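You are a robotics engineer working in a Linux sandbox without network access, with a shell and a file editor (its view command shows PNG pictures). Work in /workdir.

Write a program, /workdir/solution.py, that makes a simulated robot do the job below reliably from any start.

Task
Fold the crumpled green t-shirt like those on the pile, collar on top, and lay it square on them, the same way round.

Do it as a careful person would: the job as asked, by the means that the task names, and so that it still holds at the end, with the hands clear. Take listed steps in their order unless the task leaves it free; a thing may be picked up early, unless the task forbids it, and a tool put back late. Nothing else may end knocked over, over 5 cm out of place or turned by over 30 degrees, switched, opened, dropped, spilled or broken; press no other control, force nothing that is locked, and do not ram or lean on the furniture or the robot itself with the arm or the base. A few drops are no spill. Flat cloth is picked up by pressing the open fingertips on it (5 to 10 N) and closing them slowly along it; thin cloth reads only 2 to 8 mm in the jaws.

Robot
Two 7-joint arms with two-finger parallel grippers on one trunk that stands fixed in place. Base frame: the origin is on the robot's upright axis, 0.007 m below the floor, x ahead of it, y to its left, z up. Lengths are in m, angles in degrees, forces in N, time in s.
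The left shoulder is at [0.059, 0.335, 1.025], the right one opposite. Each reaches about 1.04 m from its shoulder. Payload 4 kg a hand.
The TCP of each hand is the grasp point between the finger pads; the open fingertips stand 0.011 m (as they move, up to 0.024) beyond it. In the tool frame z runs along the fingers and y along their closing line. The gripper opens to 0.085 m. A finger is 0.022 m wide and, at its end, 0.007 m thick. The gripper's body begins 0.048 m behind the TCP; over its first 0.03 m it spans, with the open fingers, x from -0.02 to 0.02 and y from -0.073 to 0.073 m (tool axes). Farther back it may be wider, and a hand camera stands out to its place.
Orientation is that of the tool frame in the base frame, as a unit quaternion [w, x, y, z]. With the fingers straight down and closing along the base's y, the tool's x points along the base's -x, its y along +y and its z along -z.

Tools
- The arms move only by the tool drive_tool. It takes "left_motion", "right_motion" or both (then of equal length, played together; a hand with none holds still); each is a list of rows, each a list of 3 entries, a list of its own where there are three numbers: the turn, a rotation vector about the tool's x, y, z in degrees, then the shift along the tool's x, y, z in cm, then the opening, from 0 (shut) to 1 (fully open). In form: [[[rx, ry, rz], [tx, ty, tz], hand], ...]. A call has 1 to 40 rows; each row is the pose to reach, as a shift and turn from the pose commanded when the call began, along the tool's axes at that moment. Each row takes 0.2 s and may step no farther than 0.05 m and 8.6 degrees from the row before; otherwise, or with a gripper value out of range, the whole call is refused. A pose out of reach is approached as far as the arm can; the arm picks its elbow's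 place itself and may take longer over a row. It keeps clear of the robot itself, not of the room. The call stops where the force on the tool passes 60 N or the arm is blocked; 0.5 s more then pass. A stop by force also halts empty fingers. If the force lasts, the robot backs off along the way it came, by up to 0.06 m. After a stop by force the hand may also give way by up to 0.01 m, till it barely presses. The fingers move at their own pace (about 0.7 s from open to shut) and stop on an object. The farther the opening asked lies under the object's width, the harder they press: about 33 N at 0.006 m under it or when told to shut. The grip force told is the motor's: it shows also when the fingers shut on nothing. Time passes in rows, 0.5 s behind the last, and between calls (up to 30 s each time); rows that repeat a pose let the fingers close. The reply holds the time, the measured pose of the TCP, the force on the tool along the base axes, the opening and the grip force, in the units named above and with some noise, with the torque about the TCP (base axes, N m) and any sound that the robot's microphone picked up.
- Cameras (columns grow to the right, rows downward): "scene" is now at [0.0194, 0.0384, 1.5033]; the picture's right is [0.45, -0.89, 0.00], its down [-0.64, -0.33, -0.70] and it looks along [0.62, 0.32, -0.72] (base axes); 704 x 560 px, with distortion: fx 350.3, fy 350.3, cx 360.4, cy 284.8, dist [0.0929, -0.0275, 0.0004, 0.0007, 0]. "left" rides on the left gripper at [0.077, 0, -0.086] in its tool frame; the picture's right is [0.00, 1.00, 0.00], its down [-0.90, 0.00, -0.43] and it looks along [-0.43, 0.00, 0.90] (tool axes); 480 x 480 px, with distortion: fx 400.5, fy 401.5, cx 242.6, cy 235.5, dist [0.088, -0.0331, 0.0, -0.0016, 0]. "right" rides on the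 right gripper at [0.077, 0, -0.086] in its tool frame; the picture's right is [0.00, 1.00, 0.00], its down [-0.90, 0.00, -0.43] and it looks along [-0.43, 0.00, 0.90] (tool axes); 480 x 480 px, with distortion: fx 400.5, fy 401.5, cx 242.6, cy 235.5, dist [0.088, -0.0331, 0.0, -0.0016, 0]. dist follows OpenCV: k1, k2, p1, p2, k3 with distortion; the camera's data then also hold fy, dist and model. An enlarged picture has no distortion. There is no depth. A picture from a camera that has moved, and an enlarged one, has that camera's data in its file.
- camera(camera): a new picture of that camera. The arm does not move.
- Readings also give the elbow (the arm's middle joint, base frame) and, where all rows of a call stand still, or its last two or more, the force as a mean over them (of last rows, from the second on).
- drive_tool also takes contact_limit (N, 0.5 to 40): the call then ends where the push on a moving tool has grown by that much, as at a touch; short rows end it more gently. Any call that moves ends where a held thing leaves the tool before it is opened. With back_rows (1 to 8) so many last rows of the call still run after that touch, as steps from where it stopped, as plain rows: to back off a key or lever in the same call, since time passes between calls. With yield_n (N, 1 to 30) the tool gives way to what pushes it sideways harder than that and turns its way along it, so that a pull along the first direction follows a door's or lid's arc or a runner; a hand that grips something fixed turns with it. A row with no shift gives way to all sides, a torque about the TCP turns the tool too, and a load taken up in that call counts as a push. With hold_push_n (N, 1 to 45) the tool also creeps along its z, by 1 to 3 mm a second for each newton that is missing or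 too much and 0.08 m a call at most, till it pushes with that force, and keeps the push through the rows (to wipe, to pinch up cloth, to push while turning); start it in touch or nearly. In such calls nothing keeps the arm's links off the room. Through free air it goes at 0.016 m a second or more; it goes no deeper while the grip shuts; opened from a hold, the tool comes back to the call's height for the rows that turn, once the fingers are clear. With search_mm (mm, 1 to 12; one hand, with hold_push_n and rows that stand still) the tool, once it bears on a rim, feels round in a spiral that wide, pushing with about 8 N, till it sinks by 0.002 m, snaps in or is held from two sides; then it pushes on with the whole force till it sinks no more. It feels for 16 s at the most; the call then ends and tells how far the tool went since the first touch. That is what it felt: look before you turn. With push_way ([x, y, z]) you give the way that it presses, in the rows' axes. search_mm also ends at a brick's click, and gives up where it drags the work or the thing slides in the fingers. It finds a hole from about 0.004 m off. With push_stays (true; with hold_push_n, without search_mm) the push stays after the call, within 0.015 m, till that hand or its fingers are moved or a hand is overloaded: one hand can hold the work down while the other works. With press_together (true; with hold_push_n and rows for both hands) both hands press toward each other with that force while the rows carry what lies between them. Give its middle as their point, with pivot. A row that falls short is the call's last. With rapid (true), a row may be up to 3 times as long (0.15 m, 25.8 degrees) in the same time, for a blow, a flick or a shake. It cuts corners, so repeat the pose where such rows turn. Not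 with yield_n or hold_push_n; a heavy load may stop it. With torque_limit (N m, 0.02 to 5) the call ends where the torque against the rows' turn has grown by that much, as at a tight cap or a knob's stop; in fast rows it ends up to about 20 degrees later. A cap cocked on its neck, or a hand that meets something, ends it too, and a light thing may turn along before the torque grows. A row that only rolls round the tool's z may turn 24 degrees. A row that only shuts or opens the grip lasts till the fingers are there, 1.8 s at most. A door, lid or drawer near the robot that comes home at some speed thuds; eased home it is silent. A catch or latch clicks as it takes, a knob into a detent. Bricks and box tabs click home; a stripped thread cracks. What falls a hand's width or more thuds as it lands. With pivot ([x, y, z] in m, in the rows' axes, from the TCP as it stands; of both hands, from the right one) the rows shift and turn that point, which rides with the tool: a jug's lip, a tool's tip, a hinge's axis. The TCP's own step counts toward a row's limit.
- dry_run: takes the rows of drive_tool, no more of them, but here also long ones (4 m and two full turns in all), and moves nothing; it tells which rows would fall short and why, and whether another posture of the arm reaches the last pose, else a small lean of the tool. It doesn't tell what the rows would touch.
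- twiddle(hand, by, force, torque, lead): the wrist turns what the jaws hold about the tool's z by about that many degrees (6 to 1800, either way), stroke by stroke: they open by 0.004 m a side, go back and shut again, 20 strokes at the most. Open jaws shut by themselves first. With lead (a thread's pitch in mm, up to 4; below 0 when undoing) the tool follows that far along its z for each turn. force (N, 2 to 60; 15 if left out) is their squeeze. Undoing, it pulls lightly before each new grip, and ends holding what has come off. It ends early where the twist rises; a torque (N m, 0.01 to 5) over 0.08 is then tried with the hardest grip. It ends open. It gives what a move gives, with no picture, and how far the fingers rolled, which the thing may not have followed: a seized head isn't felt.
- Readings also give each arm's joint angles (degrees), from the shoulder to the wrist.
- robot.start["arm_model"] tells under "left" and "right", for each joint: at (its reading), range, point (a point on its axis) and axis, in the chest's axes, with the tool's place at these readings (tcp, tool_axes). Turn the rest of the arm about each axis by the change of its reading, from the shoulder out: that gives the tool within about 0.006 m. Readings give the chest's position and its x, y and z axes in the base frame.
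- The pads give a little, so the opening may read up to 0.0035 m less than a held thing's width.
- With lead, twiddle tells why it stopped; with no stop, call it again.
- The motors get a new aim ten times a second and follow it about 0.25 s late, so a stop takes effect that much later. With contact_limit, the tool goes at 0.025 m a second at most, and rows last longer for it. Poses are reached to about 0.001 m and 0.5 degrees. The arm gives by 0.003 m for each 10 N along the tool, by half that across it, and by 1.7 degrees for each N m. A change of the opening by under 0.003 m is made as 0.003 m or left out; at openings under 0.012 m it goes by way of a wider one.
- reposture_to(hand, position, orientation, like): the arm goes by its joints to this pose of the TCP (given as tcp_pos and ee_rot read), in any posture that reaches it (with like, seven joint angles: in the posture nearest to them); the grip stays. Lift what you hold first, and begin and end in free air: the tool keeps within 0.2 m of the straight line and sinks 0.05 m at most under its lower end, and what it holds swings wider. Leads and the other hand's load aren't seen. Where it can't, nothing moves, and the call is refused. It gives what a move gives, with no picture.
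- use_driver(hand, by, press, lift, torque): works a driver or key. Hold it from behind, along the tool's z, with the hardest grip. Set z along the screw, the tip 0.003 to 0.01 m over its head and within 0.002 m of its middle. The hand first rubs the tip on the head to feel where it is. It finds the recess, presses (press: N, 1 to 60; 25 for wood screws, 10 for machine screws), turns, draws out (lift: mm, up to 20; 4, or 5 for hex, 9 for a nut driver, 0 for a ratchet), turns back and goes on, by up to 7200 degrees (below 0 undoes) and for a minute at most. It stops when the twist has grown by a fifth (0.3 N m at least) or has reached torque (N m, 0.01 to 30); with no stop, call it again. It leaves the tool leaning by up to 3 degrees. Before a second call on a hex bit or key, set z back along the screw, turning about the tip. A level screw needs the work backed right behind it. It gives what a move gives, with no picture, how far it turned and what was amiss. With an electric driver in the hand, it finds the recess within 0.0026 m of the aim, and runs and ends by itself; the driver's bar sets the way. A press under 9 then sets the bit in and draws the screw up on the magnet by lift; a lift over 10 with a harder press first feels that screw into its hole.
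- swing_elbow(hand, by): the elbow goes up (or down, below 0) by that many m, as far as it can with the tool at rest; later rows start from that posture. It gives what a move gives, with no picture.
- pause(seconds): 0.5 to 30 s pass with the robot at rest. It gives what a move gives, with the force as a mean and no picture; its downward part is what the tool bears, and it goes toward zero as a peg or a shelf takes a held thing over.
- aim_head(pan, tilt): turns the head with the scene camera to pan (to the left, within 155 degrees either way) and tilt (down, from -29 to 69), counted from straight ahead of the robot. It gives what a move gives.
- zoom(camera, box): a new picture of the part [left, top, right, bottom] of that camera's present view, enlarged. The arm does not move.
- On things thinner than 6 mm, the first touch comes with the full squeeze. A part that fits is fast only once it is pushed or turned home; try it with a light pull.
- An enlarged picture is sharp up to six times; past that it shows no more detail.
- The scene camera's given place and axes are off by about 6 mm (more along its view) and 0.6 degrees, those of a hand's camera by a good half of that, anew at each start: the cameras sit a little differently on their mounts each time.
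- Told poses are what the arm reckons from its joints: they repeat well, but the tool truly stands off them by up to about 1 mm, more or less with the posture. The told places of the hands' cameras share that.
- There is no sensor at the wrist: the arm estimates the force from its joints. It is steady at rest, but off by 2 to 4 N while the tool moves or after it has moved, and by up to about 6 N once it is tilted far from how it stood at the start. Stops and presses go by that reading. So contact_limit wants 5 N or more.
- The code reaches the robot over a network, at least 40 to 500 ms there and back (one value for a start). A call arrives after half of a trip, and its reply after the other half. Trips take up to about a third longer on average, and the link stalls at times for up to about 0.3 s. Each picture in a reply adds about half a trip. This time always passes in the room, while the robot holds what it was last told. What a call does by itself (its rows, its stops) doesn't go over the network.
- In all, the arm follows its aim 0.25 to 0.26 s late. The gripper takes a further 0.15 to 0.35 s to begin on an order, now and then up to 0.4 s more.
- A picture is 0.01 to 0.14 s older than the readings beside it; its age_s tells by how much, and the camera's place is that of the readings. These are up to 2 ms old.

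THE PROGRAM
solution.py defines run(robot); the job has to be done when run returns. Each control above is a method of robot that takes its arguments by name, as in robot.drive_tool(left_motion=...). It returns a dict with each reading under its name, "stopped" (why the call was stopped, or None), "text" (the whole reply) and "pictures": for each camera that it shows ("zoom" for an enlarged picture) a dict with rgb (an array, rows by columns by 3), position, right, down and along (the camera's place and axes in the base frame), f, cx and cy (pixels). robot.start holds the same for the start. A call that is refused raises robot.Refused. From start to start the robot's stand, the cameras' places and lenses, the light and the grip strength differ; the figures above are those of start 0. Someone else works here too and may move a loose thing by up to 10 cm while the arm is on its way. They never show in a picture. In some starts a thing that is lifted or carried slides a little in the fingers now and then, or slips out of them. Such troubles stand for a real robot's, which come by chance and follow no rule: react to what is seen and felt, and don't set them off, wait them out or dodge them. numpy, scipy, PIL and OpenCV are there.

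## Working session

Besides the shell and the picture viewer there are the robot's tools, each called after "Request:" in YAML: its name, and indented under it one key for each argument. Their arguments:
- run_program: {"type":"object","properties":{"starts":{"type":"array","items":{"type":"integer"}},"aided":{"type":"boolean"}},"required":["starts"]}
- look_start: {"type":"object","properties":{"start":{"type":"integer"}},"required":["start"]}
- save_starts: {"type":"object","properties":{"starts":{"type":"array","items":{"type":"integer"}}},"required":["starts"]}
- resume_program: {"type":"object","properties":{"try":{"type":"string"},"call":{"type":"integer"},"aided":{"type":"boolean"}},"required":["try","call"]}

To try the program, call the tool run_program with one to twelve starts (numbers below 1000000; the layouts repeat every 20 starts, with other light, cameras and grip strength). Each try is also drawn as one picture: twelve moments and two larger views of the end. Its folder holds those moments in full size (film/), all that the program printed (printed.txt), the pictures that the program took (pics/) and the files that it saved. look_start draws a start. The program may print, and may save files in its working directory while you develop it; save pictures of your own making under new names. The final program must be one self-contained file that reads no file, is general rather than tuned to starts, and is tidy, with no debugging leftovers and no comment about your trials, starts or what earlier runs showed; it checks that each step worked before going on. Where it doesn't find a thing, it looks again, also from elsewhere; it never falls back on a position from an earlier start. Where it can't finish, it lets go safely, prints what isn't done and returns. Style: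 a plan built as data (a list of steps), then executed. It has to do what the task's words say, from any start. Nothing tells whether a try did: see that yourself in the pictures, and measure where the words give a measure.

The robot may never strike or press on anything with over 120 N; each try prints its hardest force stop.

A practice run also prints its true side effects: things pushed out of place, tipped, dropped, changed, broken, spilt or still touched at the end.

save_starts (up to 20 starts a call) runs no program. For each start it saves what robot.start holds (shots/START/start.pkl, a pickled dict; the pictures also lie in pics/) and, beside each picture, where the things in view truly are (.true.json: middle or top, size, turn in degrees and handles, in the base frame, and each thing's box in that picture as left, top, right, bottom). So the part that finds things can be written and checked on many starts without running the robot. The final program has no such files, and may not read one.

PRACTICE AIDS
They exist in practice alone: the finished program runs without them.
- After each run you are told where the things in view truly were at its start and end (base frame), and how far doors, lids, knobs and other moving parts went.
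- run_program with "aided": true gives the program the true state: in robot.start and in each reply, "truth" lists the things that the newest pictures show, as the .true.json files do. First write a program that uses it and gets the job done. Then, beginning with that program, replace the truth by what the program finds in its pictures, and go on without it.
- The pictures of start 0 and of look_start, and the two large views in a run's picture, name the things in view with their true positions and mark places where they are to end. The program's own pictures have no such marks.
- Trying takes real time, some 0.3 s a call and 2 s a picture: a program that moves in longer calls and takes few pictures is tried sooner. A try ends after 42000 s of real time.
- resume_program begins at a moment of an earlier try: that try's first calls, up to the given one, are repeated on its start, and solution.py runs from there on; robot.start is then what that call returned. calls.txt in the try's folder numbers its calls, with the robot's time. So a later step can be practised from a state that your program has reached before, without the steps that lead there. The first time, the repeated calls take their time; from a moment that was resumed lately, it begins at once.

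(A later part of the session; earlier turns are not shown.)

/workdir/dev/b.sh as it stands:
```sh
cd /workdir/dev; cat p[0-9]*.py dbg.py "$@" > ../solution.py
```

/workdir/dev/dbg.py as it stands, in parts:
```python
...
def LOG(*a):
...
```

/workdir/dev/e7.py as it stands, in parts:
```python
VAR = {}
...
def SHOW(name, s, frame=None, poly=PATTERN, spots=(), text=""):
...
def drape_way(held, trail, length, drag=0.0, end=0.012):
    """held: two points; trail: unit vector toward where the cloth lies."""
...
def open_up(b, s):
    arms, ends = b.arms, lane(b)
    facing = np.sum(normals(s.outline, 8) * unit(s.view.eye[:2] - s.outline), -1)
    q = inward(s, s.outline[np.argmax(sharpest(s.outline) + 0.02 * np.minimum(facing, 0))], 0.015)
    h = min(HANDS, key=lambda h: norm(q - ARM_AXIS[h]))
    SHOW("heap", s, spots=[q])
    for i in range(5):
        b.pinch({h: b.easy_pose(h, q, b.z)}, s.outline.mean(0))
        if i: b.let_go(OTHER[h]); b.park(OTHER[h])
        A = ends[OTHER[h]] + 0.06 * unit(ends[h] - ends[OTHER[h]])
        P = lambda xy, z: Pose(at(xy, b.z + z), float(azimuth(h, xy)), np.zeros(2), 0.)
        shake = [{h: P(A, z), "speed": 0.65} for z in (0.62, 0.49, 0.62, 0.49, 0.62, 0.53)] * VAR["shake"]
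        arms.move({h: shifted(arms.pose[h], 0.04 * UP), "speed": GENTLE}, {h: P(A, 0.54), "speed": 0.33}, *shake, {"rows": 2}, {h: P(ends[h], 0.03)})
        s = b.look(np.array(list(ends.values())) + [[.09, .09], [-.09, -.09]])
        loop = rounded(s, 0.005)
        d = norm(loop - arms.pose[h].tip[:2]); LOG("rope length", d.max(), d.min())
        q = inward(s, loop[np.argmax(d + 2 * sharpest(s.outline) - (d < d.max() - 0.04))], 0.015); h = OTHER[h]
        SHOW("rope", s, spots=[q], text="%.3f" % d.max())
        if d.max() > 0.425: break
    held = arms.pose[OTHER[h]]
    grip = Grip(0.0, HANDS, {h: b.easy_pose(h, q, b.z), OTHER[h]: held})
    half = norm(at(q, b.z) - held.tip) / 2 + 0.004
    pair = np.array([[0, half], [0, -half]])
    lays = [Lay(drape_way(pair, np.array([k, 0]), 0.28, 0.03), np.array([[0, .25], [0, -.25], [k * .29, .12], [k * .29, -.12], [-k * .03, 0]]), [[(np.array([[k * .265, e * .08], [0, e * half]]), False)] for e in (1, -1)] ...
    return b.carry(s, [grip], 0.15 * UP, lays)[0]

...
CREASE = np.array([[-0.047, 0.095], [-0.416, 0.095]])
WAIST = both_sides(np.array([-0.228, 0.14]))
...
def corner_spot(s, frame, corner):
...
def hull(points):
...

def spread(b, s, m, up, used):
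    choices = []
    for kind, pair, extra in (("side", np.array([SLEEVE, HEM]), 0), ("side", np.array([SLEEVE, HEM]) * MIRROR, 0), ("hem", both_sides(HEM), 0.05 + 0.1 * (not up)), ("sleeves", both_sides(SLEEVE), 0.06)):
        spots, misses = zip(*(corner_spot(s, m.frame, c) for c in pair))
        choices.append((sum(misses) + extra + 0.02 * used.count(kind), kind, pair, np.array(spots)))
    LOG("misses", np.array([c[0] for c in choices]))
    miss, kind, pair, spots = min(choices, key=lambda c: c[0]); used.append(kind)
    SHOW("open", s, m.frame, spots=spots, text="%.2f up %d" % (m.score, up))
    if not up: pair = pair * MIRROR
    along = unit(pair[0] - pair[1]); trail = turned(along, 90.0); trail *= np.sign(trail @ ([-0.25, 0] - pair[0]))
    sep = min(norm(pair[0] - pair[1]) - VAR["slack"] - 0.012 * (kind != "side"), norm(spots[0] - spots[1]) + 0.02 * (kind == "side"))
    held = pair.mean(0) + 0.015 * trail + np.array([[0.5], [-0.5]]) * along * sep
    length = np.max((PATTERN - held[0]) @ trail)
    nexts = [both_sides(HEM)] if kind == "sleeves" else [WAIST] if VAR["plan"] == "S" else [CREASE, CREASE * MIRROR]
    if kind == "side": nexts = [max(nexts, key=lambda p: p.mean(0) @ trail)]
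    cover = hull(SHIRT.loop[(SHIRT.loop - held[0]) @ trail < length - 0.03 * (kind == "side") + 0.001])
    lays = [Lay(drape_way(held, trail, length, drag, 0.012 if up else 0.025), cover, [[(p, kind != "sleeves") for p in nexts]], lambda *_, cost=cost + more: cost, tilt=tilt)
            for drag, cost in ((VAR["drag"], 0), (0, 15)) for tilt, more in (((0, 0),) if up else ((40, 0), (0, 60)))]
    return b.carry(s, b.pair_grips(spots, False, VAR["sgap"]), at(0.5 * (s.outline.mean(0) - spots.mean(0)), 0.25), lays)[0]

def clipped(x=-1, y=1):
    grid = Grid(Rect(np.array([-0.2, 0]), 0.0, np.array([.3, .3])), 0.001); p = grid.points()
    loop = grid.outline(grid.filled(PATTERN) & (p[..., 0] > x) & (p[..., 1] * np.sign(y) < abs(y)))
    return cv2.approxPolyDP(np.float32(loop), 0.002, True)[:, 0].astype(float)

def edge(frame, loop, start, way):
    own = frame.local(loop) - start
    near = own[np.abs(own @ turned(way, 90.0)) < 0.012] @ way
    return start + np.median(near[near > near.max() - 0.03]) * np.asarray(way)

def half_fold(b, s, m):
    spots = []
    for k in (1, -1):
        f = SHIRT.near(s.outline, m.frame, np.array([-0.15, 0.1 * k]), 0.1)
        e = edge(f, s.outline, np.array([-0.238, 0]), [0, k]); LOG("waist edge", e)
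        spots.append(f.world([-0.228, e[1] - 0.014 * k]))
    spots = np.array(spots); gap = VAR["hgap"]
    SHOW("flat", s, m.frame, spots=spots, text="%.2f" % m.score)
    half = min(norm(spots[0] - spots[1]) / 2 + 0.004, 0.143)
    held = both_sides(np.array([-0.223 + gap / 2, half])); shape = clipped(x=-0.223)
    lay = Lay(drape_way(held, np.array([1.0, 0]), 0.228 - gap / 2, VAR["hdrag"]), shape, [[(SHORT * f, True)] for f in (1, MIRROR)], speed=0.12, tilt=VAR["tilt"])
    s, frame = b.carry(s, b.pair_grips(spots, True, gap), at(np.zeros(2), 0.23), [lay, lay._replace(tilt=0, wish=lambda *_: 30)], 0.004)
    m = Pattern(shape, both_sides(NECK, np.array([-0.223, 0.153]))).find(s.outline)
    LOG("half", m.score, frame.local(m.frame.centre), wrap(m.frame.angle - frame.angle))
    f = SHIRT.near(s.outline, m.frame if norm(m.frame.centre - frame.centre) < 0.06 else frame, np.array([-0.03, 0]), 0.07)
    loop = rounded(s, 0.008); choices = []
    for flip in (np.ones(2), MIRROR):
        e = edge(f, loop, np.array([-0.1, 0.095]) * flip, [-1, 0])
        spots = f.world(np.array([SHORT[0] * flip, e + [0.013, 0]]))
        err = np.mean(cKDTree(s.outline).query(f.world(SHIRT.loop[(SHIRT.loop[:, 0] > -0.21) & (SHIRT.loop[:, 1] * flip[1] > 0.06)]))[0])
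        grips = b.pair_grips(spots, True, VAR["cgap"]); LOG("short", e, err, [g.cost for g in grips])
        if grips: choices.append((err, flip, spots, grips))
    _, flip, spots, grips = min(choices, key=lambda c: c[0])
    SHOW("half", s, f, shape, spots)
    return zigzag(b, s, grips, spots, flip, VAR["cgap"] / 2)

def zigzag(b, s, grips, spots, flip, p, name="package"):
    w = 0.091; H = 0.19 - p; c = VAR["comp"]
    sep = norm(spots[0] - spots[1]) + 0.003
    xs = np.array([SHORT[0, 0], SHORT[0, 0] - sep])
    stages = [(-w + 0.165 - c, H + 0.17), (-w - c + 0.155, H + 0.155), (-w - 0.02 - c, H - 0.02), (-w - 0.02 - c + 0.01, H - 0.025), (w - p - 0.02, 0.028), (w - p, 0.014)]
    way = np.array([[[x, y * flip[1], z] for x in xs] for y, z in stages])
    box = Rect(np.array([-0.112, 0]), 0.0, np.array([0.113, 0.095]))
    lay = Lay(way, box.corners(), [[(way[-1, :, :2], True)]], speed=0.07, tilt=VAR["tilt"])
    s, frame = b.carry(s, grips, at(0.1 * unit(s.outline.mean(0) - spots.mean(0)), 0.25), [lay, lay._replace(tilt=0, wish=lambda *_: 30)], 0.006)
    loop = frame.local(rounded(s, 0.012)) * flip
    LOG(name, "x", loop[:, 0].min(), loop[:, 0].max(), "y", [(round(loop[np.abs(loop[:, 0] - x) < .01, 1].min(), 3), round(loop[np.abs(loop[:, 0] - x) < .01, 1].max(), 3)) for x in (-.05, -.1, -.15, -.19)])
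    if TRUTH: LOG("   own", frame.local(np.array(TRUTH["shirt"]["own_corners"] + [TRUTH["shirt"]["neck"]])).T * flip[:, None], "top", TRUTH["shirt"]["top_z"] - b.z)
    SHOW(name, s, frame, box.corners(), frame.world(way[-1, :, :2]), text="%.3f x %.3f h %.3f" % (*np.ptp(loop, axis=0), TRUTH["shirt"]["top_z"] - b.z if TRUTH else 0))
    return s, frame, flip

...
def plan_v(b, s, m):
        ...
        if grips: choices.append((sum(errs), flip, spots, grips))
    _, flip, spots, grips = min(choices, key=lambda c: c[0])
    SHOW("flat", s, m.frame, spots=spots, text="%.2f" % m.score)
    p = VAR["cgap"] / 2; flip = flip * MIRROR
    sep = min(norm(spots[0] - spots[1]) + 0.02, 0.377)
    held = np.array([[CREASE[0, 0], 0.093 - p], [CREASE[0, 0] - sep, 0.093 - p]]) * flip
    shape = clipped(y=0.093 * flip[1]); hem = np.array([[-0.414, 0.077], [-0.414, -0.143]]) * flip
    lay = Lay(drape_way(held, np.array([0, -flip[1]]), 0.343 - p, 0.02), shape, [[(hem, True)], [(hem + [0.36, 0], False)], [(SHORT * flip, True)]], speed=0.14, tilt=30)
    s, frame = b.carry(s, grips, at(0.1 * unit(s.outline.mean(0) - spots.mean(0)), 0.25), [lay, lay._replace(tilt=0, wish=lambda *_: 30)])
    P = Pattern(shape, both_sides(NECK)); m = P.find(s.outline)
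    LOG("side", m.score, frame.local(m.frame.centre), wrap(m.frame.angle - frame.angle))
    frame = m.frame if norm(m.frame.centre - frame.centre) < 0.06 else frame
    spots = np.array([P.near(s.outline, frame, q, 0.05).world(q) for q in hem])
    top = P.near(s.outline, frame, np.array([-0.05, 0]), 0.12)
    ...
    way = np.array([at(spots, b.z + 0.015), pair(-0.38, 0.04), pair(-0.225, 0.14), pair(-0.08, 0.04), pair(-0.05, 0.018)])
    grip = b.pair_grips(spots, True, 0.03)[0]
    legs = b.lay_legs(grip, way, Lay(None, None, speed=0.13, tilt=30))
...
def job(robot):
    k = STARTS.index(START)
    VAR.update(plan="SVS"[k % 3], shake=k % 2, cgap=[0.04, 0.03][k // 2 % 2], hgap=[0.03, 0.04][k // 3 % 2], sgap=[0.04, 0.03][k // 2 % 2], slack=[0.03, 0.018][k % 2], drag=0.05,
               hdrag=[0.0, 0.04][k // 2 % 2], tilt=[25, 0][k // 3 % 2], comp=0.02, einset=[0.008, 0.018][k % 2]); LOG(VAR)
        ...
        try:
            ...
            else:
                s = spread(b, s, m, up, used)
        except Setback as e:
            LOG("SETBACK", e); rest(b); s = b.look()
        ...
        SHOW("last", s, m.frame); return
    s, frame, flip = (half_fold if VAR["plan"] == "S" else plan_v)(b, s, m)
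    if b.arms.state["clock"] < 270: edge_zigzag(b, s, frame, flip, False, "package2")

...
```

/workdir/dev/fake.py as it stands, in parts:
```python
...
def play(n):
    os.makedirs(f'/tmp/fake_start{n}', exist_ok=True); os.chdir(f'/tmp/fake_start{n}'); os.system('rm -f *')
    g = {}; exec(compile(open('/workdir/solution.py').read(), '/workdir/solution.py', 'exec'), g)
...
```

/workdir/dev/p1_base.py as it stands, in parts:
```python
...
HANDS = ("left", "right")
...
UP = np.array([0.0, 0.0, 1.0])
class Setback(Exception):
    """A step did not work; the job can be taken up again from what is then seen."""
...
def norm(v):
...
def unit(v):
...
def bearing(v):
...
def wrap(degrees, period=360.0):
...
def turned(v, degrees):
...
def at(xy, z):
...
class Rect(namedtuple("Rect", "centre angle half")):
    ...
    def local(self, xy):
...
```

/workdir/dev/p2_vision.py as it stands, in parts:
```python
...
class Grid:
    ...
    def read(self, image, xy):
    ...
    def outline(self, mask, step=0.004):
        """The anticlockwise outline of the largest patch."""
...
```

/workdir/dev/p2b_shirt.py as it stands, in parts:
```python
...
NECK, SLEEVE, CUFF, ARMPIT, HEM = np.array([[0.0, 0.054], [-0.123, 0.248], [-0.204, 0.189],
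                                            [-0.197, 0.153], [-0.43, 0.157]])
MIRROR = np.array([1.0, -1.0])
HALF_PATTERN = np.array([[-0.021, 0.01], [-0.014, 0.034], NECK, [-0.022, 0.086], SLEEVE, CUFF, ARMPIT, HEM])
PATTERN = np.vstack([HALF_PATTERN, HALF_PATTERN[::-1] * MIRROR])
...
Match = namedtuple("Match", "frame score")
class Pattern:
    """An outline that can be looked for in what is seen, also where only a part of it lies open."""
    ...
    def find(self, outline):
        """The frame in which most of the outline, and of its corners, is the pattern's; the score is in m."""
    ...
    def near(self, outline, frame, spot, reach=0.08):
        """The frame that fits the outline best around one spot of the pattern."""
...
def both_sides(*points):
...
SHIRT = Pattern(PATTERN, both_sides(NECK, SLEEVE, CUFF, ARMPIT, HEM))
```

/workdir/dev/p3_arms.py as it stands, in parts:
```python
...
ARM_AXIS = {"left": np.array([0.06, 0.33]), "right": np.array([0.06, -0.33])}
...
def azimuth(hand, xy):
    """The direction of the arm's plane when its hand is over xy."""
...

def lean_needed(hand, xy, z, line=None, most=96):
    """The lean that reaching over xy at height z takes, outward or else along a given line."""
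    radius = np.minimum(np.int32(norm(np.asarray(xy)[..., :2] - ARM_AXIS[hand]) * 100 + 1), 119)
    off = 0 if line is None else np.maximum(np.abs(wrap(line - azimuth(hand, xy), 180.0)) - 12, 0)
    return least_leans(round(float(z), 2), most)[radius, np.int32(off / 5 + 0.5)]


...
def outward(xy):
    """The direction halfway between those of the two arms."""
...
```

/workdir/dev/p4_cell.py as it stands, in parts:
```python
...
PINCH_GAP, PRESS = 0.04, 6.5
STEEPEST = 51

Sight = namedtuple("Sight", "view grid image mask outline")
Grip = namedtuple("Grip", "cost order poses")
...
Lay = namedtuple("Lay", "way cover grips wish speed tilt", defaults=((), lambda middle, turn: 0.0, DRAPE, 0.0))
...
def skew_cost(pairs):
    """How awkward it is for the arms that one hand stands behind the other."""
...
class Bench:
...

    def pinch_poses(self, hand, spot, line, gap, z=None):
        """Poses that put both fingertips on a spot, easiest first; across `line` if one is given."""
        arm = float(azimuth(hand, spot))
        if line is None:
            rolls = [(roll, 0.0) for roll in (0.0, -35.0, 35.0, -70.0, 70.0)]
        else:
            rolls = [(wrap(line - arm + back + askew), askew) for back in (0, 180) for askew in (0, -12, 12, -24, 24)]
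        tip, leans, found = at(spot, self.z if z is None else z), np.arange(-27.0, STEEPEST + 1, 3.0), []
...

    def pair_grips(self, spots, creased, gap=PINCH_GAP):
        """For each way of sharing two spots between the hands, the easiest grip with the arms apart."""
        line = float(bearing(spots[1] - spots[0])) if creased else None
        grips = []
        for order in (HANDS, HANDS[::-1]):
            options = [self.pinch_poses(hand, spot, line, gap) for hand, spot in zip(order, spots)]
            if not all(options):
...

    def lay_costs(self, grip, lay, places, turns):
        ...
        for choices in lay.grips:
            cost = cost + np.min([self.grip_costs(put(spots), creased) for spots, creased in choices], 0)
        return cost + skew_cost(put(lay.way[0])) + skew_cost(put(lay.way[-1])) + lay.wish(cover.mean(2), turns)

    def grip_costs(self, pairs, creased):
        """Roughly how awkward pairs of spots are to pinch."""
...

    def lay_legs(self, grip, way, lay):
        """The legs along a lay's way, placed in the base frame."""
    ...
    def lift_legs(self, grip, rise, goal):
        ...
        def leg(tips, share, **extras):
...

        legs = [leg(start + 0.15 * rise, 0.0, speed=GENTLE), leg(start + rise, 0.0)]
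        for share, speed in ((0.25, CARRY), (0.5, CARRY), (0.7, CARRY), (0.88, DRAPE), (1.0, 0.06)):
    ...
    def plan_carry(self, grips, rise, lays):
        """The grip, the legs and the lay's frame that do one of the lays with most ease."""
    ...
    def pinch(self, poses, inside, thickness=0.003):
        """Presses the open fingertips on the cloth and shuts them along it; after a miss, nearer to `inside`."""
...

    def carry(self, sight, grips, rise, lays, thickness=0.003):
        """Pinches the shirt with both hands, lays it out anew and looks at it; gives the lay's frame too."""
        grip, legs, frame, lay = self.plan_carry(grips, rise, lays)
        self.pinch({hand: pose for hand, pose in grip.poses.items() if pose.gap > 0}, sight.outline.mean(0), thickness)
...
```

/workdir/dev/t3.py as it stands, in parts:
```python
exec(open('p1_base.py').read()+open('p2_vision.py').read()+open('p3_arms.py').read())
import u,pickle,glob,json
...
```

```bash
cd /workdir/dev; python - <<'E'
s=open('p4_cell.py').read()
s=s.replace('''def pinch_poses(self, hand, spot, line, gap, z=None):
        """Poses that put both fingertips on a spot, easiest first; across `line` if one is given."""''','''def pinch_poses(self, hand, spot, line, play, gap, z=None):
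        """Poses that put both fingertips on a spot, easiest first; they shut across `line`, give or take `play` degrees."""''')
s=s.replace('''        if line is None:
            rolls = [(roll''','''        if play == ANY_WAY:
            rolls = [(roll''')
s=s.replace("for askew in (0, -12, 12, -24, 24)]","for askew in range(-play, play + 1, 12)]")
s=s.replace("STEEPEST = 51\n","STEEPEST = 51\nSQUARELY, ROUGHLY, ANY_WAY = 24, 72, 90\n")
s=s.replace("def pair_grips(self, spots, creased,","def pair_grips(self, spots, play,").replace("float(bearing(spots[1] - spots[0])) if creased else None","float(bearing(spots[1] - spots[0]))").replace("self.pinch_poses(hand, spot, line, gap)","self.pinch_poses(hand, spot, line, play, gap)")
a=s.index("    def grip_costs"); b=s.index("    def lay_legs")
s=s[:a]+'''    def grip_costs(self, pairs, play):
        """Roughly how awkward pairs of spots are to pinch."""
        first, second = pairs[..., 0, :], pairs[..., 1, :]
        line = bearing(first - second)
        left = np.where(wrap(line - outward(pairs.mean(-2)))[..., None] > 0, first, second)
        cost = skew_cost(pairs)
        for hand, spot in zip(HANDS, (left, first + second - left)):
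            off = np.abs(wrap(line - azimuth(hand, spot), 180.0)) * (play != ANY_WAY)
            spot = spot + 0.025 * unit(spot - ARM_AXIS[hand])
            cost = cost + np.min([lean_needed(hand, spot, self.z, np.maximum(off - askew, 0), STEEPEST) + 1.3 * askew
                                  for askew in range(0, play, 18)], 0)
        return cost

'''+s[b:]
s=s.replace("spots, creased in choices","spots, play in choices").replace("(spots), creased)","(spots), play)")
s=s.replace('''        legs = [leg(start + 0.15 * rise''','''        while norm(rise[:2]) > 0.01 and max(lean_needed(hand, tip + rise, tip[2] + rise[2]) for hand, tip in zip(grip.order, start)) > 70:
            rise = rise * [0.6, 0.6, 1.0]
        legs = [leg(start + 0.15 * rise''')
open('p4_cell.py','w').write(s)
s=open('p3_arms.py').read()
s=s.replace("line=None, most=96","off=0.0, most=96").replace("outward or else along a given line","if it is `off` degrees out of the arm's plane").replace("    off = 0 if line is None else np.maximum(np.abs(wrap(line - azimuth(hand, xy), 180.0)) - 12, 0)\n","")
open('p3_arms.py','w').write(s)
e=open('e7.py').read()
a=e.index("def spread("); b=e.index("def clipped")
e=e[:a]+'''def spread(b, s, m, up, used):
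    choices = []
    for kind, pair, extra in (("side", np.array([SLEEVE, HEM]), 0), ("side", np.array([SLEEVE, HEM]) * MIRROR, 0), ("hem", both_sides(HEM), 0.03 + 0.1 * (not up) - (used[-1:] == ["sleeves"])), ("sleeves", both_sides(SLEEVE), 0.06 - 0.14 * (VAR["plan"] == "F" and not used))):
        spots, misses = zip(*(corner_spot(s, m.frame, c) for c in pair))
        choices.append((sum(misses) + extra + 0.02 * used.count(kind), kind, pair, np.array(spots)))
    LOG("misses", np.array([c[0] for c in choices]))
    for miss, kind, pair, spots in sorted(choices, key=lambda c: c[0]):
        if miss > 0.2: break
        if not up: pair = pair * MIRROR
        along = unit(pair[0] - pair[1]); trail = turned(along, 90.0); trail *= np.sign(trail @ ([-0.25, 0] - pair[0]))
        sep = min(norm(pair[0] - pair[1]) - VAR["slack"] - 0.012 * (kind != "side"), norm(spots[0] - spots[1]) + 0.02 * (kind != "hem"))
        held = pair.mean(0) + 0.015 * trail + np.array([[0.5], [-0.5]]) * along * sep
        length = np.max((PATTERN - held[0]) @ trail)
        nexts = [(both_sides(HEM), ANY_WAY)] if kind == "sleeves" and (up or VAR["plan"] == "V") else [(WAIST, ROUGHLY)] if VAR["plan"] != "V" else [(CREASE, SQUARELY), (CREASE * MIRROR, SQUARELY)]
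        if kind == "side": nexts = [max(nexts, key=lambda p: p[0].mean(0) @ trail)]
        depth = (SHIRT.loop - held[0]) @ trail
        cover = hull(SHIRT.loop[(depth < length - 0.03 * (kind == "side") + 0.001) & (depth > -0.03)])
        lays = [Lay(drape_way(held, trail, length, drag, 0.012 if up else 0.025), cover, [nexts], lambda *_, cost=cost + more: cost, tilt=tilt)
                for drag, cost in ((VAR["drag"], 0), (-0.01, 25)) for tilt, more in (((0, 0),) if up else ((40, 0), (0, 60)))]
        rise = at(0.5 * (s.outline.mean(0) - spots.mean(0)), 0.25)
        try:
            plan = b.plan_carry(b.pair_grips(spots, ANY_WAY, VAR["sgap"]), rise, lays)
        except Setback:
            LOG("no plan for", kind); continue
        used.append(kind); LOG("hold", kind, "sep", sep, norm(spots[0] - spots[1]))
        SHOW("open", s, m.frame, spots=spots, text="%.2f up %d" % (m.score, up))
        return b.carry(s, plan)
    raise Setback("cannot spread")

'''+e[b:]
e=e.replace(", False)]",", ANY_WAY)]").replace(", True)]",", SQUARELY)]").replace("b.pair_grips(spots, True, gap)","b.pair_grips(spots, ROUGHLY, gap)").replace("b.pair_grips(spots, True, 0.03)","b.pair_grips(spots, ROUGHLY, 0.03)").replace("[(hem, SQUARELY)]","[(hem, ROUGHLY)]").replace("(spots, True,","(spots, SQUARELY,")
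e=e.replace("b.carry(s, [grip], 0.15 * UP, lays)","b.carry(s, b.plan_carry([grip], 0.15 * UP, lays))")
e=e.replace("b.carry(s, b.pair_grips","b.carry(s, b.plan_carry(b.pair_grips").replace("b.carry(s, grips,","b.carry(s, b.plan_carry(grips,").replace("wish=lambda *_: 30)]","wish=lambda *_: 30)])")
e=e.replace('''                s = spread(b, s, m, up, used)
''','''                s, frame = spread(b, s, m, up, used)
                if used[-1] == "sleeves":
                    P = Pattern(np.vstack([HALF_PATTERN[-4:], HALF_PATTERN[:-5:-1] * MIRROR]), both_sides(HEM, ARMPIT)); m = P.find(s.outline)
                    LOG("flopped", m.score, frame.local(m.frame.centre), wrap(m.frame.angle - frame.angle))
                    if norm(m.frame.centre - frame.centre) > 0.1: m = Match(frame, 0)
                    if not up and VAR["plan"] != "V" and m.score > 0.6: break
                    s, frame = spread(b, s, m, True, used)
''')
e=e.replace('''f = SHIRT.near(s.outline, m.frame, np.array([-0.15, 0.1 * k]), 0.1)''','''f = SHIRT.near(s.outline, m.frame, np.array([-0.22, 0.15 * k]), 0.16)''')
e=e.replace('plan="SVS"[k % 3]','plan="SVFSVFVFSFFV"[k]').replace('half_fold if VAR["plan"] == "S"','half_fold if VAR["plan"] != "V"')
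open('e7.py','w').write(e)
s=open('p4_cell.py').read()
s=s.replace("def carry(self, sight, grips, rise, lays,","def carry(self, sight, plan,").replace("grip, legs, frame, lay = self.plan_carry(grips, rise, lays)","grip, legs, frame, lay = plan")
open('p4_cell.py','w').write(s)
E
cat > ft.sh <<'E'
for F in 0 1; do FLIP=$F python fake.py "$@" > /tmp/ft$F.txt & done; wait
for F in 0 1; do cat /tmp/ft$F.txt | tr '\n' ' '; echo; for n in "$@"; do echo -n "$n: "; grep '^plan\|^hold\|^no plan\|^SETB' /tmp/fake${F}_start$n/log.txt | awk '$1=="hold"{printf "<%s ",$2;next}$1=="no"{printf "NO-%s ",$4;next}$1=="SETBACK"{printf "SB ";next}$2=="time"{printf "| ",$3;next}{printf "%s c%s sk%d g%s ",$2,$4,$6,$NF}' | cut -c1-200; echo; done | grep .; done
E
sed -i "s#f'/tmp/fake_start{n}'#f'/tmp/fake{os.environ.get(\"FLIP\", 0)}_start{n}'#g" fake.py
sh b.sh e7.py; time OMP_NUM_THREADS=1 sh ft.sh 1 2 5 10 13 14 19 15 0 3 12 7
```

```text
1 clock 122 2 clock 143 5 clock 119 10 clock 123 13 clock 145 14 clock 121 Setback("the arms would be in each other's way") 19 clock 84 15 clock 122 0 clock 129 3 clock 130 12 clock 133 Setback('the hands cannot do that where the shirt lies') 7 clock 57 
1: 0 c100 sk-8 g0 | 0 c169 sk0 g36 | <side 0 c190 sk40 g61 | 0 c131 sk0 g109 | 0 c59 sk0 g40 | 
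2: 0 c95 sk0 g0 | 0 c104 sk16 g16 | <side 0 c274 sk32 g131 | 0 c53 sk0 g37 | 0 c57 sk0 g40 | 
5: 0 c102 sk0 g0 | 0 c37 sk0 g12 | <sleeves 0 c134 sk32 g15 | 0 c49 sk0 g33 | 0 c53 sk0 g41 | 
10: 0 c99 sk-8 g0 | 0 c154 sk0 g24 | <side 0 c193 sk-40 g65 | 0 c123 sk0 g101 | 0 c62 sk0 g40 | 
13: 0 c94 sk8 g0 | 0 c149 sk32 g54 | <side 0 c319 sk104 g12 | 0 c133 sk0 g111 | 0 c60 sk0 g40 | 
14: 0 c100 sk0 g0 | 0 c34 sk0 g9 | <sleeves 0 c138 sk32 g15 | 0 c48 sk0 g33 | 0 c53 sk0 g41 | 
19: 0 c122 sk8 g0 | 0 c300 sk-64 g36 | <side SB 0 c311 sk0 g85 | 
15: 0 c246 sk0 g0 | 0 c287 sk0 g33 | <sleeves 0 c427 sk8 g153 | 0 c151 sk8 g90 | 0 c96 sk8 g40 | 
0: 0 c177 sk-64 g0 | NO-side 0 c154 sk-8 g51 | <sleeves 0 c229 sk40 g40 | 0 c99 sk0 g31 | 0 c106 sk8 g36 | 
3: 0 c180 sk-64 g0 | 0 c118 sk-16 g9 | <sleeves 0 c296 sk32 g37 | 0 c139 sk8 g35 | 0 c154 sk24 g38 | 
12: 0 c189 sk-64 g0 | NO-sleeves NO-side 1 c246 sk-56 g22 | <side 0 c359 sk32 g88 | 0 c147 sk8 g32 | 0 c151 sk8 g40 | 
7: 0 c188 sk8 g0 | 0 c201 sk-32 g46 | <side 
1 clock 121 2 clock 148 5 clock 119 10 clock 124 Setback('the hands cannot do that where the shirt lies') 13 clock 94 14 clock 121 Setback('the hands cannot do that where the shirt lies') 19 clock 55 15 clock 122 0 clock 131 3 clock 131 12 clock 132 Setback('the hands cannot do that where the shirt lies') 7 clock 57 
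1: 0 c100 sk-8 g0 | 0 c156 sk0 g24 | <side 0 c190 sk-40 g65 | 0 c47 sk0 g31 | 0 c54 sk0 g41 | 
2: 0 c95 sk0 g0 | 0 c108 sk-16 g16 | <side 0 c528 sk-80 g15 | 0 c147 sk0 g132 | 0 c52 sk0 g41 | 
5: 0 c102 sk0 g0 | 0 c37 sk0 g12 | <sleeves 0 c134 sk32 g15 | 0 c49 sk0 g33 | 0 c53 sk0 g41 | 
10: 0 c99 sk-8 g0 | 0 c166 sk0 g36 | <side 0 c196 sk40 g62 | 0 c132 sk0 g109 | 0 c63 sk0 g40 | 
13: 0 c94 sk8 g0 | 0 c123 sk-24 g35 | <side 2 c506 sk64 g15 | 
14: 0 c100 sk0 g0 | 0 c40 sk0 g15 | <sleeves 0 c138 sk32 g15 | 0 c48 sk0 g33 | 0 c53 sk0 g41 | 
19: 0 c122 sk8 g0 | 0 c239 sk-32 g48 | <side 
15: 0 c246 sk0 g0 | 0 c293 sk0 g39 | <sleeves 0 c427 sk8 g153 | 0 c151 sk8 g90 | 0 c96 sk8 g40 | 
0: 0 c177 sk-64 g0 | 0 c257 sk-40 g3 | <side 0 c290 sk48 g118 | 0 c121 sk8 g32 | 0 c134 sk24 g40 | 
3: 0 c180 sk-64 g0 | 0 c150 sk-16 g54 | <sleeves 0 c232 sk40 g29 | 0 c128 sk-24 g32 | 0 c128 sk-24 g34 | 
12: 0 c189 sk-64 g0 | 0 c137 sk-16 g18 | <sleeves SB 0 c313 sk32 g40 | 0 c147 sk8 g32 | 0 c151 sk8 g40 | 
7: 0 c188 sk8 g0 | 0 c174 sk-8 g42 | <side 
real	1m0.335s
user	1m54.264s
sys	0m3.715s
```

```bash
cd /workdir; ls; ls dev
```

```text
dev
pics
runs
shots
solution.py
start0
L.py
b.sh
dbg.py
e1.py
e2.py
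e3.py
e4.py
e5.py
e6.py
e7.py
fake.py
ft.sh
lay.py
lib0.py
mont.py
old_p4_008.txt
p1_base.py
p2_vision.py
p2b_shirt.py
p3_arms.py
p4_cell.py
t1.py
t2.py
t3.py
t4.py
t5.py
t6.py
t7.py
u.py
```

```bash
cd /workdir/dev; wc -l p*.py e7.py dbg.py fake.py; cat p1_base.py p2_vision.py
```

```text
  102 p1_base.py
  188 p2_vision.py
   88 p2b_shirt.py
  237 p3_arms.py
  348 p4_cell.py
  267 e7.py
   40 dbg.py
   69 fake.py
 1339 total
"""Spread a crumpled t-shirt, fold it to the size of the pile beside it and lay it on that pile."""

from collections import namedtuple
from functools import lru_cache

import cv2
import numpy as np
from scipy import ndimage, optimize
from scipy.spatial import cKDTree
from scipy.spatial.transform import Rotation

HANDS = ("left", "right")
OTHER = {"left": "right", "right": "left"}
SIDE = {"left": 1.0, "right": -1.0}
UP = np.array([0.0, 0.0, 1.0])


class Setback(Exception):
    """A step did not work; the job can be taken up again from what is then seen."""


class GiveUp(Exception):
    """The job cannot be finished."""


# ---------------------------------------------------------------- plane geometry

def norm(v):
    return np.linalg.norm(v, axis=-1)


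def unit(v):
    v = np.asarray(v, float)
    return v / np.maximum(norm(v), 1e-9)[..., None]


def toward(degrees):
    a = np.radians(degrees)
    return np.stack([np.cos(a), np.sin(a)], -1)


def bearing(v):
    v = np.asarray(v, float)
    return np.degrees(np.arctan2(v[..., 1], v[..., 0]))


def wrap(degrees, period=360.0):
    return (degrees + period / 2) % period - period / 2


def turned(v, degrees):
    v, d = np.asarray(v, float), toward(degrees)
    return np.stack([v[..., 0] * d[..., 0] - v[..., 1] * d[..., 1],
                     v[..., 0] * d[..., 1] + v[..., 1] * d[..., 0]], -1)


def at(xy, z):
    xy = np.asarray(xy, float)[..., :2]
    return np.concatenate([xy, np.broadcast_to(z, xy.shape[:-1])[..., None]], -1)


def resample(loop, step):
    """Evenly spaced points along a closed polygon."""
    closed = np.vstack([loop, loop[:1]])
    run = np.r_[0, np.cumsum(norm(np.diff(closed, axis=0)))]
    marks = np.linspace(0, run[-1], max(8, int(run[-1] / step)), endpoint=False)
    return np.column_stack([np.interp(marks, run, closed[:, k]) for k in (0, 1)])


def signed_area(loop):
    ahead = np.roll(loop, -1, 0)
    return 0.5 * float(np.sum(loop[:, 0] * ahead[:, 1] - loop[:, 1] * ahead[:, 0]))


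def normals(loop, reach=1):
    """Outward normals of an anticlockwise loop."""
    return turned(unit(np.roll(loop, -reach, 0) - np.roll(loop, reach, 0)), -90.0)


class Rect(namedtuple("Rect", "centre angle half")):
    """A rectangle in the plane; its own x runs along `angle`."""

    def local(self, xy):
        return turned(np.asarray(xy)[..., :2] - self.centre, -self.angle)

    def world(self, xy):
        return self.centre + turned(xy, self.angle)

    def depth(self, xy):
        """How far points lie inside (negative outside)."""
        over = np.abs(self.local(xy)) - self.half
        return -(norm(np.maximum(over, 0)) + np.minimum(over.max(-1), 0))

    def corners(self):
        return self.world(np.array([[1, 1], [-1, 1], [-1, -1], [1, -1]]) * self.half)


def bounding_rect(points):
    centre, size, angle = cv2.minAreaRect(np.float32(points))
    return Rect(np.array(centre), float(angle), np.array(size) / 2)


# ---------------------------------------------------------------- pictures

class View:
    """A picture with its camera; `fix` is a small turn and shift that corrects the told mount."""

    def __init__(self, picture, fix=np.zeros(6)):
        self.picture = picture
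        self.rgb = np.asarray(picture["rgb"])
        axes = np.array([picture["right"], picture["down"], picture["along"]], float)
        self.axes = Rotation.from_rotvec(fix[:3]).apply(axes)
        self.eye = np.asarray(picture["position"], float) + fix[3:]
        self.focal = np.array([picture["f"], picture.get("fy", picture["f"])], float)
        self.middle = np.array([picture["cx"], picture["cy"]], float)
        self.dist = picture.get("dist")

    def pixels(self, points):
        seen = (np.asarray(points, float) - self.eye) @ self.axes.T
        depth = np.maximum(seen[..., 2], 1e-3)
        x, y = seen[..., 0] / depth, seen[..., 1] / depth
        if self.dist is not None:
            k1, k2, p1, p2, k3 = self.dist
            r = np.minimum(x * x + y * y, 3.0)
            gain = 1 + r * (k1 + r * (k2 + r * k3))
            a, b = np.clip(x, -2, 2), np.clip(y, -2, 2)
            x = x * gain + 2 * p1 * a * b + p2 * (r + 2 * a * a)
            y = y * gain + 2 * p2 * a * b + p1 * (r + 2 * b * b)
        return np.stack([x, y], -1) * self.focal + self.middle

    def from_above(self, grid, z):
        """The picture as a map of the level plane at height z."""
        uv = np.clip(self.pixels(at(grid.points(), z)), -9, 9999).astype(np.float32)
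        return cv2.remap(self.rgb, uv[..., 0], uv[..., 1], cv2.INTER_LINEAR)

    def relevel(self, xy, z_from, z_to):
        """Where points mapped at one height lie if they really are at another."""
        share = (self.eye[2] - np.asarray(z_to)) / (self.eye[2] - np.asarray(z_from))
        return self.eye[:2] + (xy - self.eye[:2]) * np.asarray(share)[..., None]


class Grid:
    """Square cells over a rectangle, with its x upward and its y to the left."""

    def __init__(self, rect, cell):
        self.rect, self.cell = rect, cell
        self.shape = tuple(int(n) for n in 2 * rect.half / cell)

    def world(self, pixels):
        return self.rect.world(self.rect.half - np.asarray(pixels, float)[..., ::-1] * self.cell)

    def pixels(self, xy):
        return ((self.rect.half - self.rect.local(xy)) / self.cell)[..., ::-1]

    def points(self):
        return self.world(np.stack(np.indices(self.shape)[::-1], -1))

    def filled(self, *loops):
        mask = np.zeros(self.shape, np.uint8)
        for loop in loops:
            cv2.fillPoly(mask, [np.int32(np.round(self.pixels(loop) * 8))], 1, shift=3)
        return mask > 0

    def read(self, image, xy):
        uv = self.pixels(xy)
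        return ndimage.map_coordinates(image, [uv[..., 1], uv[..., 0]], order=1, mode="nearest")

    def outline(self, mask, step=0.004):
        """The anticlockwise outline of the largest patch."""
        loops, _ = cv2.findContours(np.uint8(mask), cv2.RETR_EXTERNAL, cv2.CHAIN_APPROX_NONE)
        loop = self.world(max(loops, key=cv2.contourArea)[:, 0])
        loop = ndimage.gaussian_filter1d(loop, 1.2, axis=0, mode="wrap")
        loop = resample(loop if signed_area(loop) > 0 else loop[::-1], step)
        return loop + normals(loop) * self.cell / 2


def disc(radius):
    return cv2.getStructuringElement(cv2.MORPH_ELLIPSE, (2 * int(radius) + 1,) * 2)


def morph(mask, operation, radius):
    return cv2.morphologyEx(np.uint8(mask), operation, disc(radius)) > 0


def patches(mask, least):
    """The connected parts of a mask with at least that many cells, largest first."""
    count, labels, stats, _ = cv2.connectedComponentsWithStats(np.uint8(mask), connectivity=4)
    order = sorted(range(1, count), key=lambda k: -stats[k, cv2.CC_STAT_AREA])
    return [labels == k for k in order if stats[k, cv2.CC_STAT_AREA] >= least]


def green_mask(rgb):
    r, g, b = np.moveaxis(cv2.GaussianBlur(np.float32(rgb), (0, 0), 0.8), -1, 0)
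    mask = (g > 1.1 * r + 1) & (g > 1.03 * b)
    return morph(morph(mask, cv2.MORPH_OPEN, 1), cv2.MORPH_CLOSE, 2)


def find_table(view, z, inside):
    """The rectangle of wood around a point: the one that gathers most of the wood's yellowness."""
    grid = Grid(Rect(inside, 0.0, np.array([1.0, 1.0])), 0.008)
    image = view.from_above(grid, z)
    _, g, b = np.moveaxis(cv2.GaussianBlur(np.float32(image), (0, 0), 0.8), -1, 0) + 8
    yellow, seen = np.log(g / b), image.any(-1)
    cloth = ndimage.binary_fill_holes(green_mask(image))
    near = (norm(grid.points() - inside) < 0.22) & ~cloth
    wood, room = np.median(yellow[near]), np.percentile(yellow[seen], 35)
    score = np.clip((yellow - room) / (wood - room) - 0.5, -0.3, 0.3)
    score = np.float32(np.where(cloth, 0.2, np.where(seen, score, -0.1)))
    size = score.shape[0]

    def best_box(angle):
        turn = cv2.getRotationMatrix2D((size / 2, size / 2), -angle, 1.0)
        total = cv2.integral(cv2.warpAffine(score, turn, (size, size), borderValue=-0.1))
        mid = size // 2
        top, bottom, left, right = mid - 20, mid + 20, mid - 20, mid + 20
        for _ in range(3):
            across = total[bottom] - total[top]
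            left, right = np.argmin(across[:mid]), mid + np.argmax(across[mid:])
            along = total[:, right] - total[:, left]
            top, bottom = np.argmin(along[:mid]), mid + np.argmax(along[mid:])
        high, low = (size / 2 + 0.5 - np.array([[top, left], [bottom, right]])) * grid.cell
        box = Rect(inside + turned((high + low) / 2, angle), angle, (high - low) / 2)
        return along[bottom] - along[top], box

    table = max((best_box(a) for a in np.arange(-25.0, 65.0)), key=lambda found: found[0])[1]
    rim = np.sign(table.local(view.eye)) * (np.abs(table.local(view.eye)) > table.half) * 0.008
    return Rect(table.world(-rim), table.angle, table.half - np.abs(rim))


# The shut fingers as two blocks: half their width and thickness, and how far behind the tip they begin.
FINGER_BLOCKS = ((0.011, 0.0075, 0.001), (0.0065, 0.0135, 0.007))


def find_fingertip(view, tip, turn):
    """The pixel of the shut fingers' end, which is grey against wood or cloth; None if hidden."""
    colour = cv2.GaussianBlur(np.float32(view.rgb), (0, 0), 1.0)
    chroma, light = np.ptp(colour, axis=-1), colour.mean(-1)
    grey = (chroma < 0.42 * np.percentile(chroma, 70)) & ~green_mask(view.rgb) & (light < 1.3 * np.percentile(light, 70))
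    scale = view.focal[0] / ((tip - view.eye) @ view.axes[2])
    half, play = int(0.04 * scale), int(0.04 * scale)
    expected = view.pixels(tip)

    def fingers(length):
        shape = np.zeros((2 * half + 1,) * 2, np.uint8)
        for wide, thick, begin in FINGER_BLOCKS:
            box = [[x, y, -back] for x in (-wide, wide) for y in (-thick, thick) for back in (begin, length)]
            hull = cv2.convexHull(np.int32(8 * (view.pixels(tip + turn.apply(box)) - expected + half)))
            cv2.fillConvexPoly(shape, hull, 1, shift=3)
        return shape > 0

    inside = fingers(0.022)
    around = morph(fingers(0.012), cv2.MORPH_DILATE, 0.005 * scale) & ~fingers(0.06)
    pattern = np.float32(inside / inside.sum() - around / around.sum())
    window = cv2.getRectSubPix(np.float32(grey), (2 * (half + play) + 1,) * 2, tuple(expected))
    _, match, _, place = cv2.minMaxLoc(cv2.matchTemplate(window, pattern, cv2.TM_CCORR))
    return expected + np.array(place) - play if match > 0.6 else None


def camera_fix(sightings):
    """The mount correction that puts fingertips at the pixels where they were seen."""
    spread = np.array([0.01, 0.01, 0.01, 0.006, 0.006, 0.006])

    def misfit(x):
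        errors = [(View(picture, x * spread).pixels(tip) - pixel) / picture["f"] / 0.0012
                  for picture, tip, pixel in sightings]
        return np.concatenate(errors + [x])

    return optimize.least_squares(misfit, np.zeros(6), loss="soft_l1", f_scale=2.0).x * spread


def fit_stack(view, grid, mask, z_foot, z_top):
    """The rectangle of a stack from its silhouette, which is mapped at z_top; x runs to the collar."""
    loop = grid.outline(mask, 0.003)
    facing = np.sum(normals(loop, 4) * unit(view.eye[:2] - loop), -1) > 0
    edge = np.where(facing[:, None], view.relevel(loop, z_top, z_foot + 0.011), view.relevel(loop, z_top, z_top - 0.016))
    first = bounding_rect(edge)
    x = optimize.least_squares(lambda x: Rect(x[:2], 100 * x[2], x[3:]).depth(edge),
                               np.r_[first.centre, first.angle / 100, first.half], loss="cauchy", f_scale=0.002).x
    core = Rect(x[:2], 100 * x[2], x[3:])
    low, high = np.percentile(core.local(edge), [0.5, 99.5], axis=0)
    turns = [Rect(core.world((low + high) / 2), wrap(core.angle + 90 * k), (high - low)[::(-1) ** k] / 2)
             for k in range(4)]

    def notch(rect):
        along, across = rect.local(edge).T
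        return rect.half[0] - np.mean(along[(along > 0) & (np.abs(across) < 0.025)])

    return max((rect for rect in turns if rect.half[0] >= rect.half[1]), key=notch)
```

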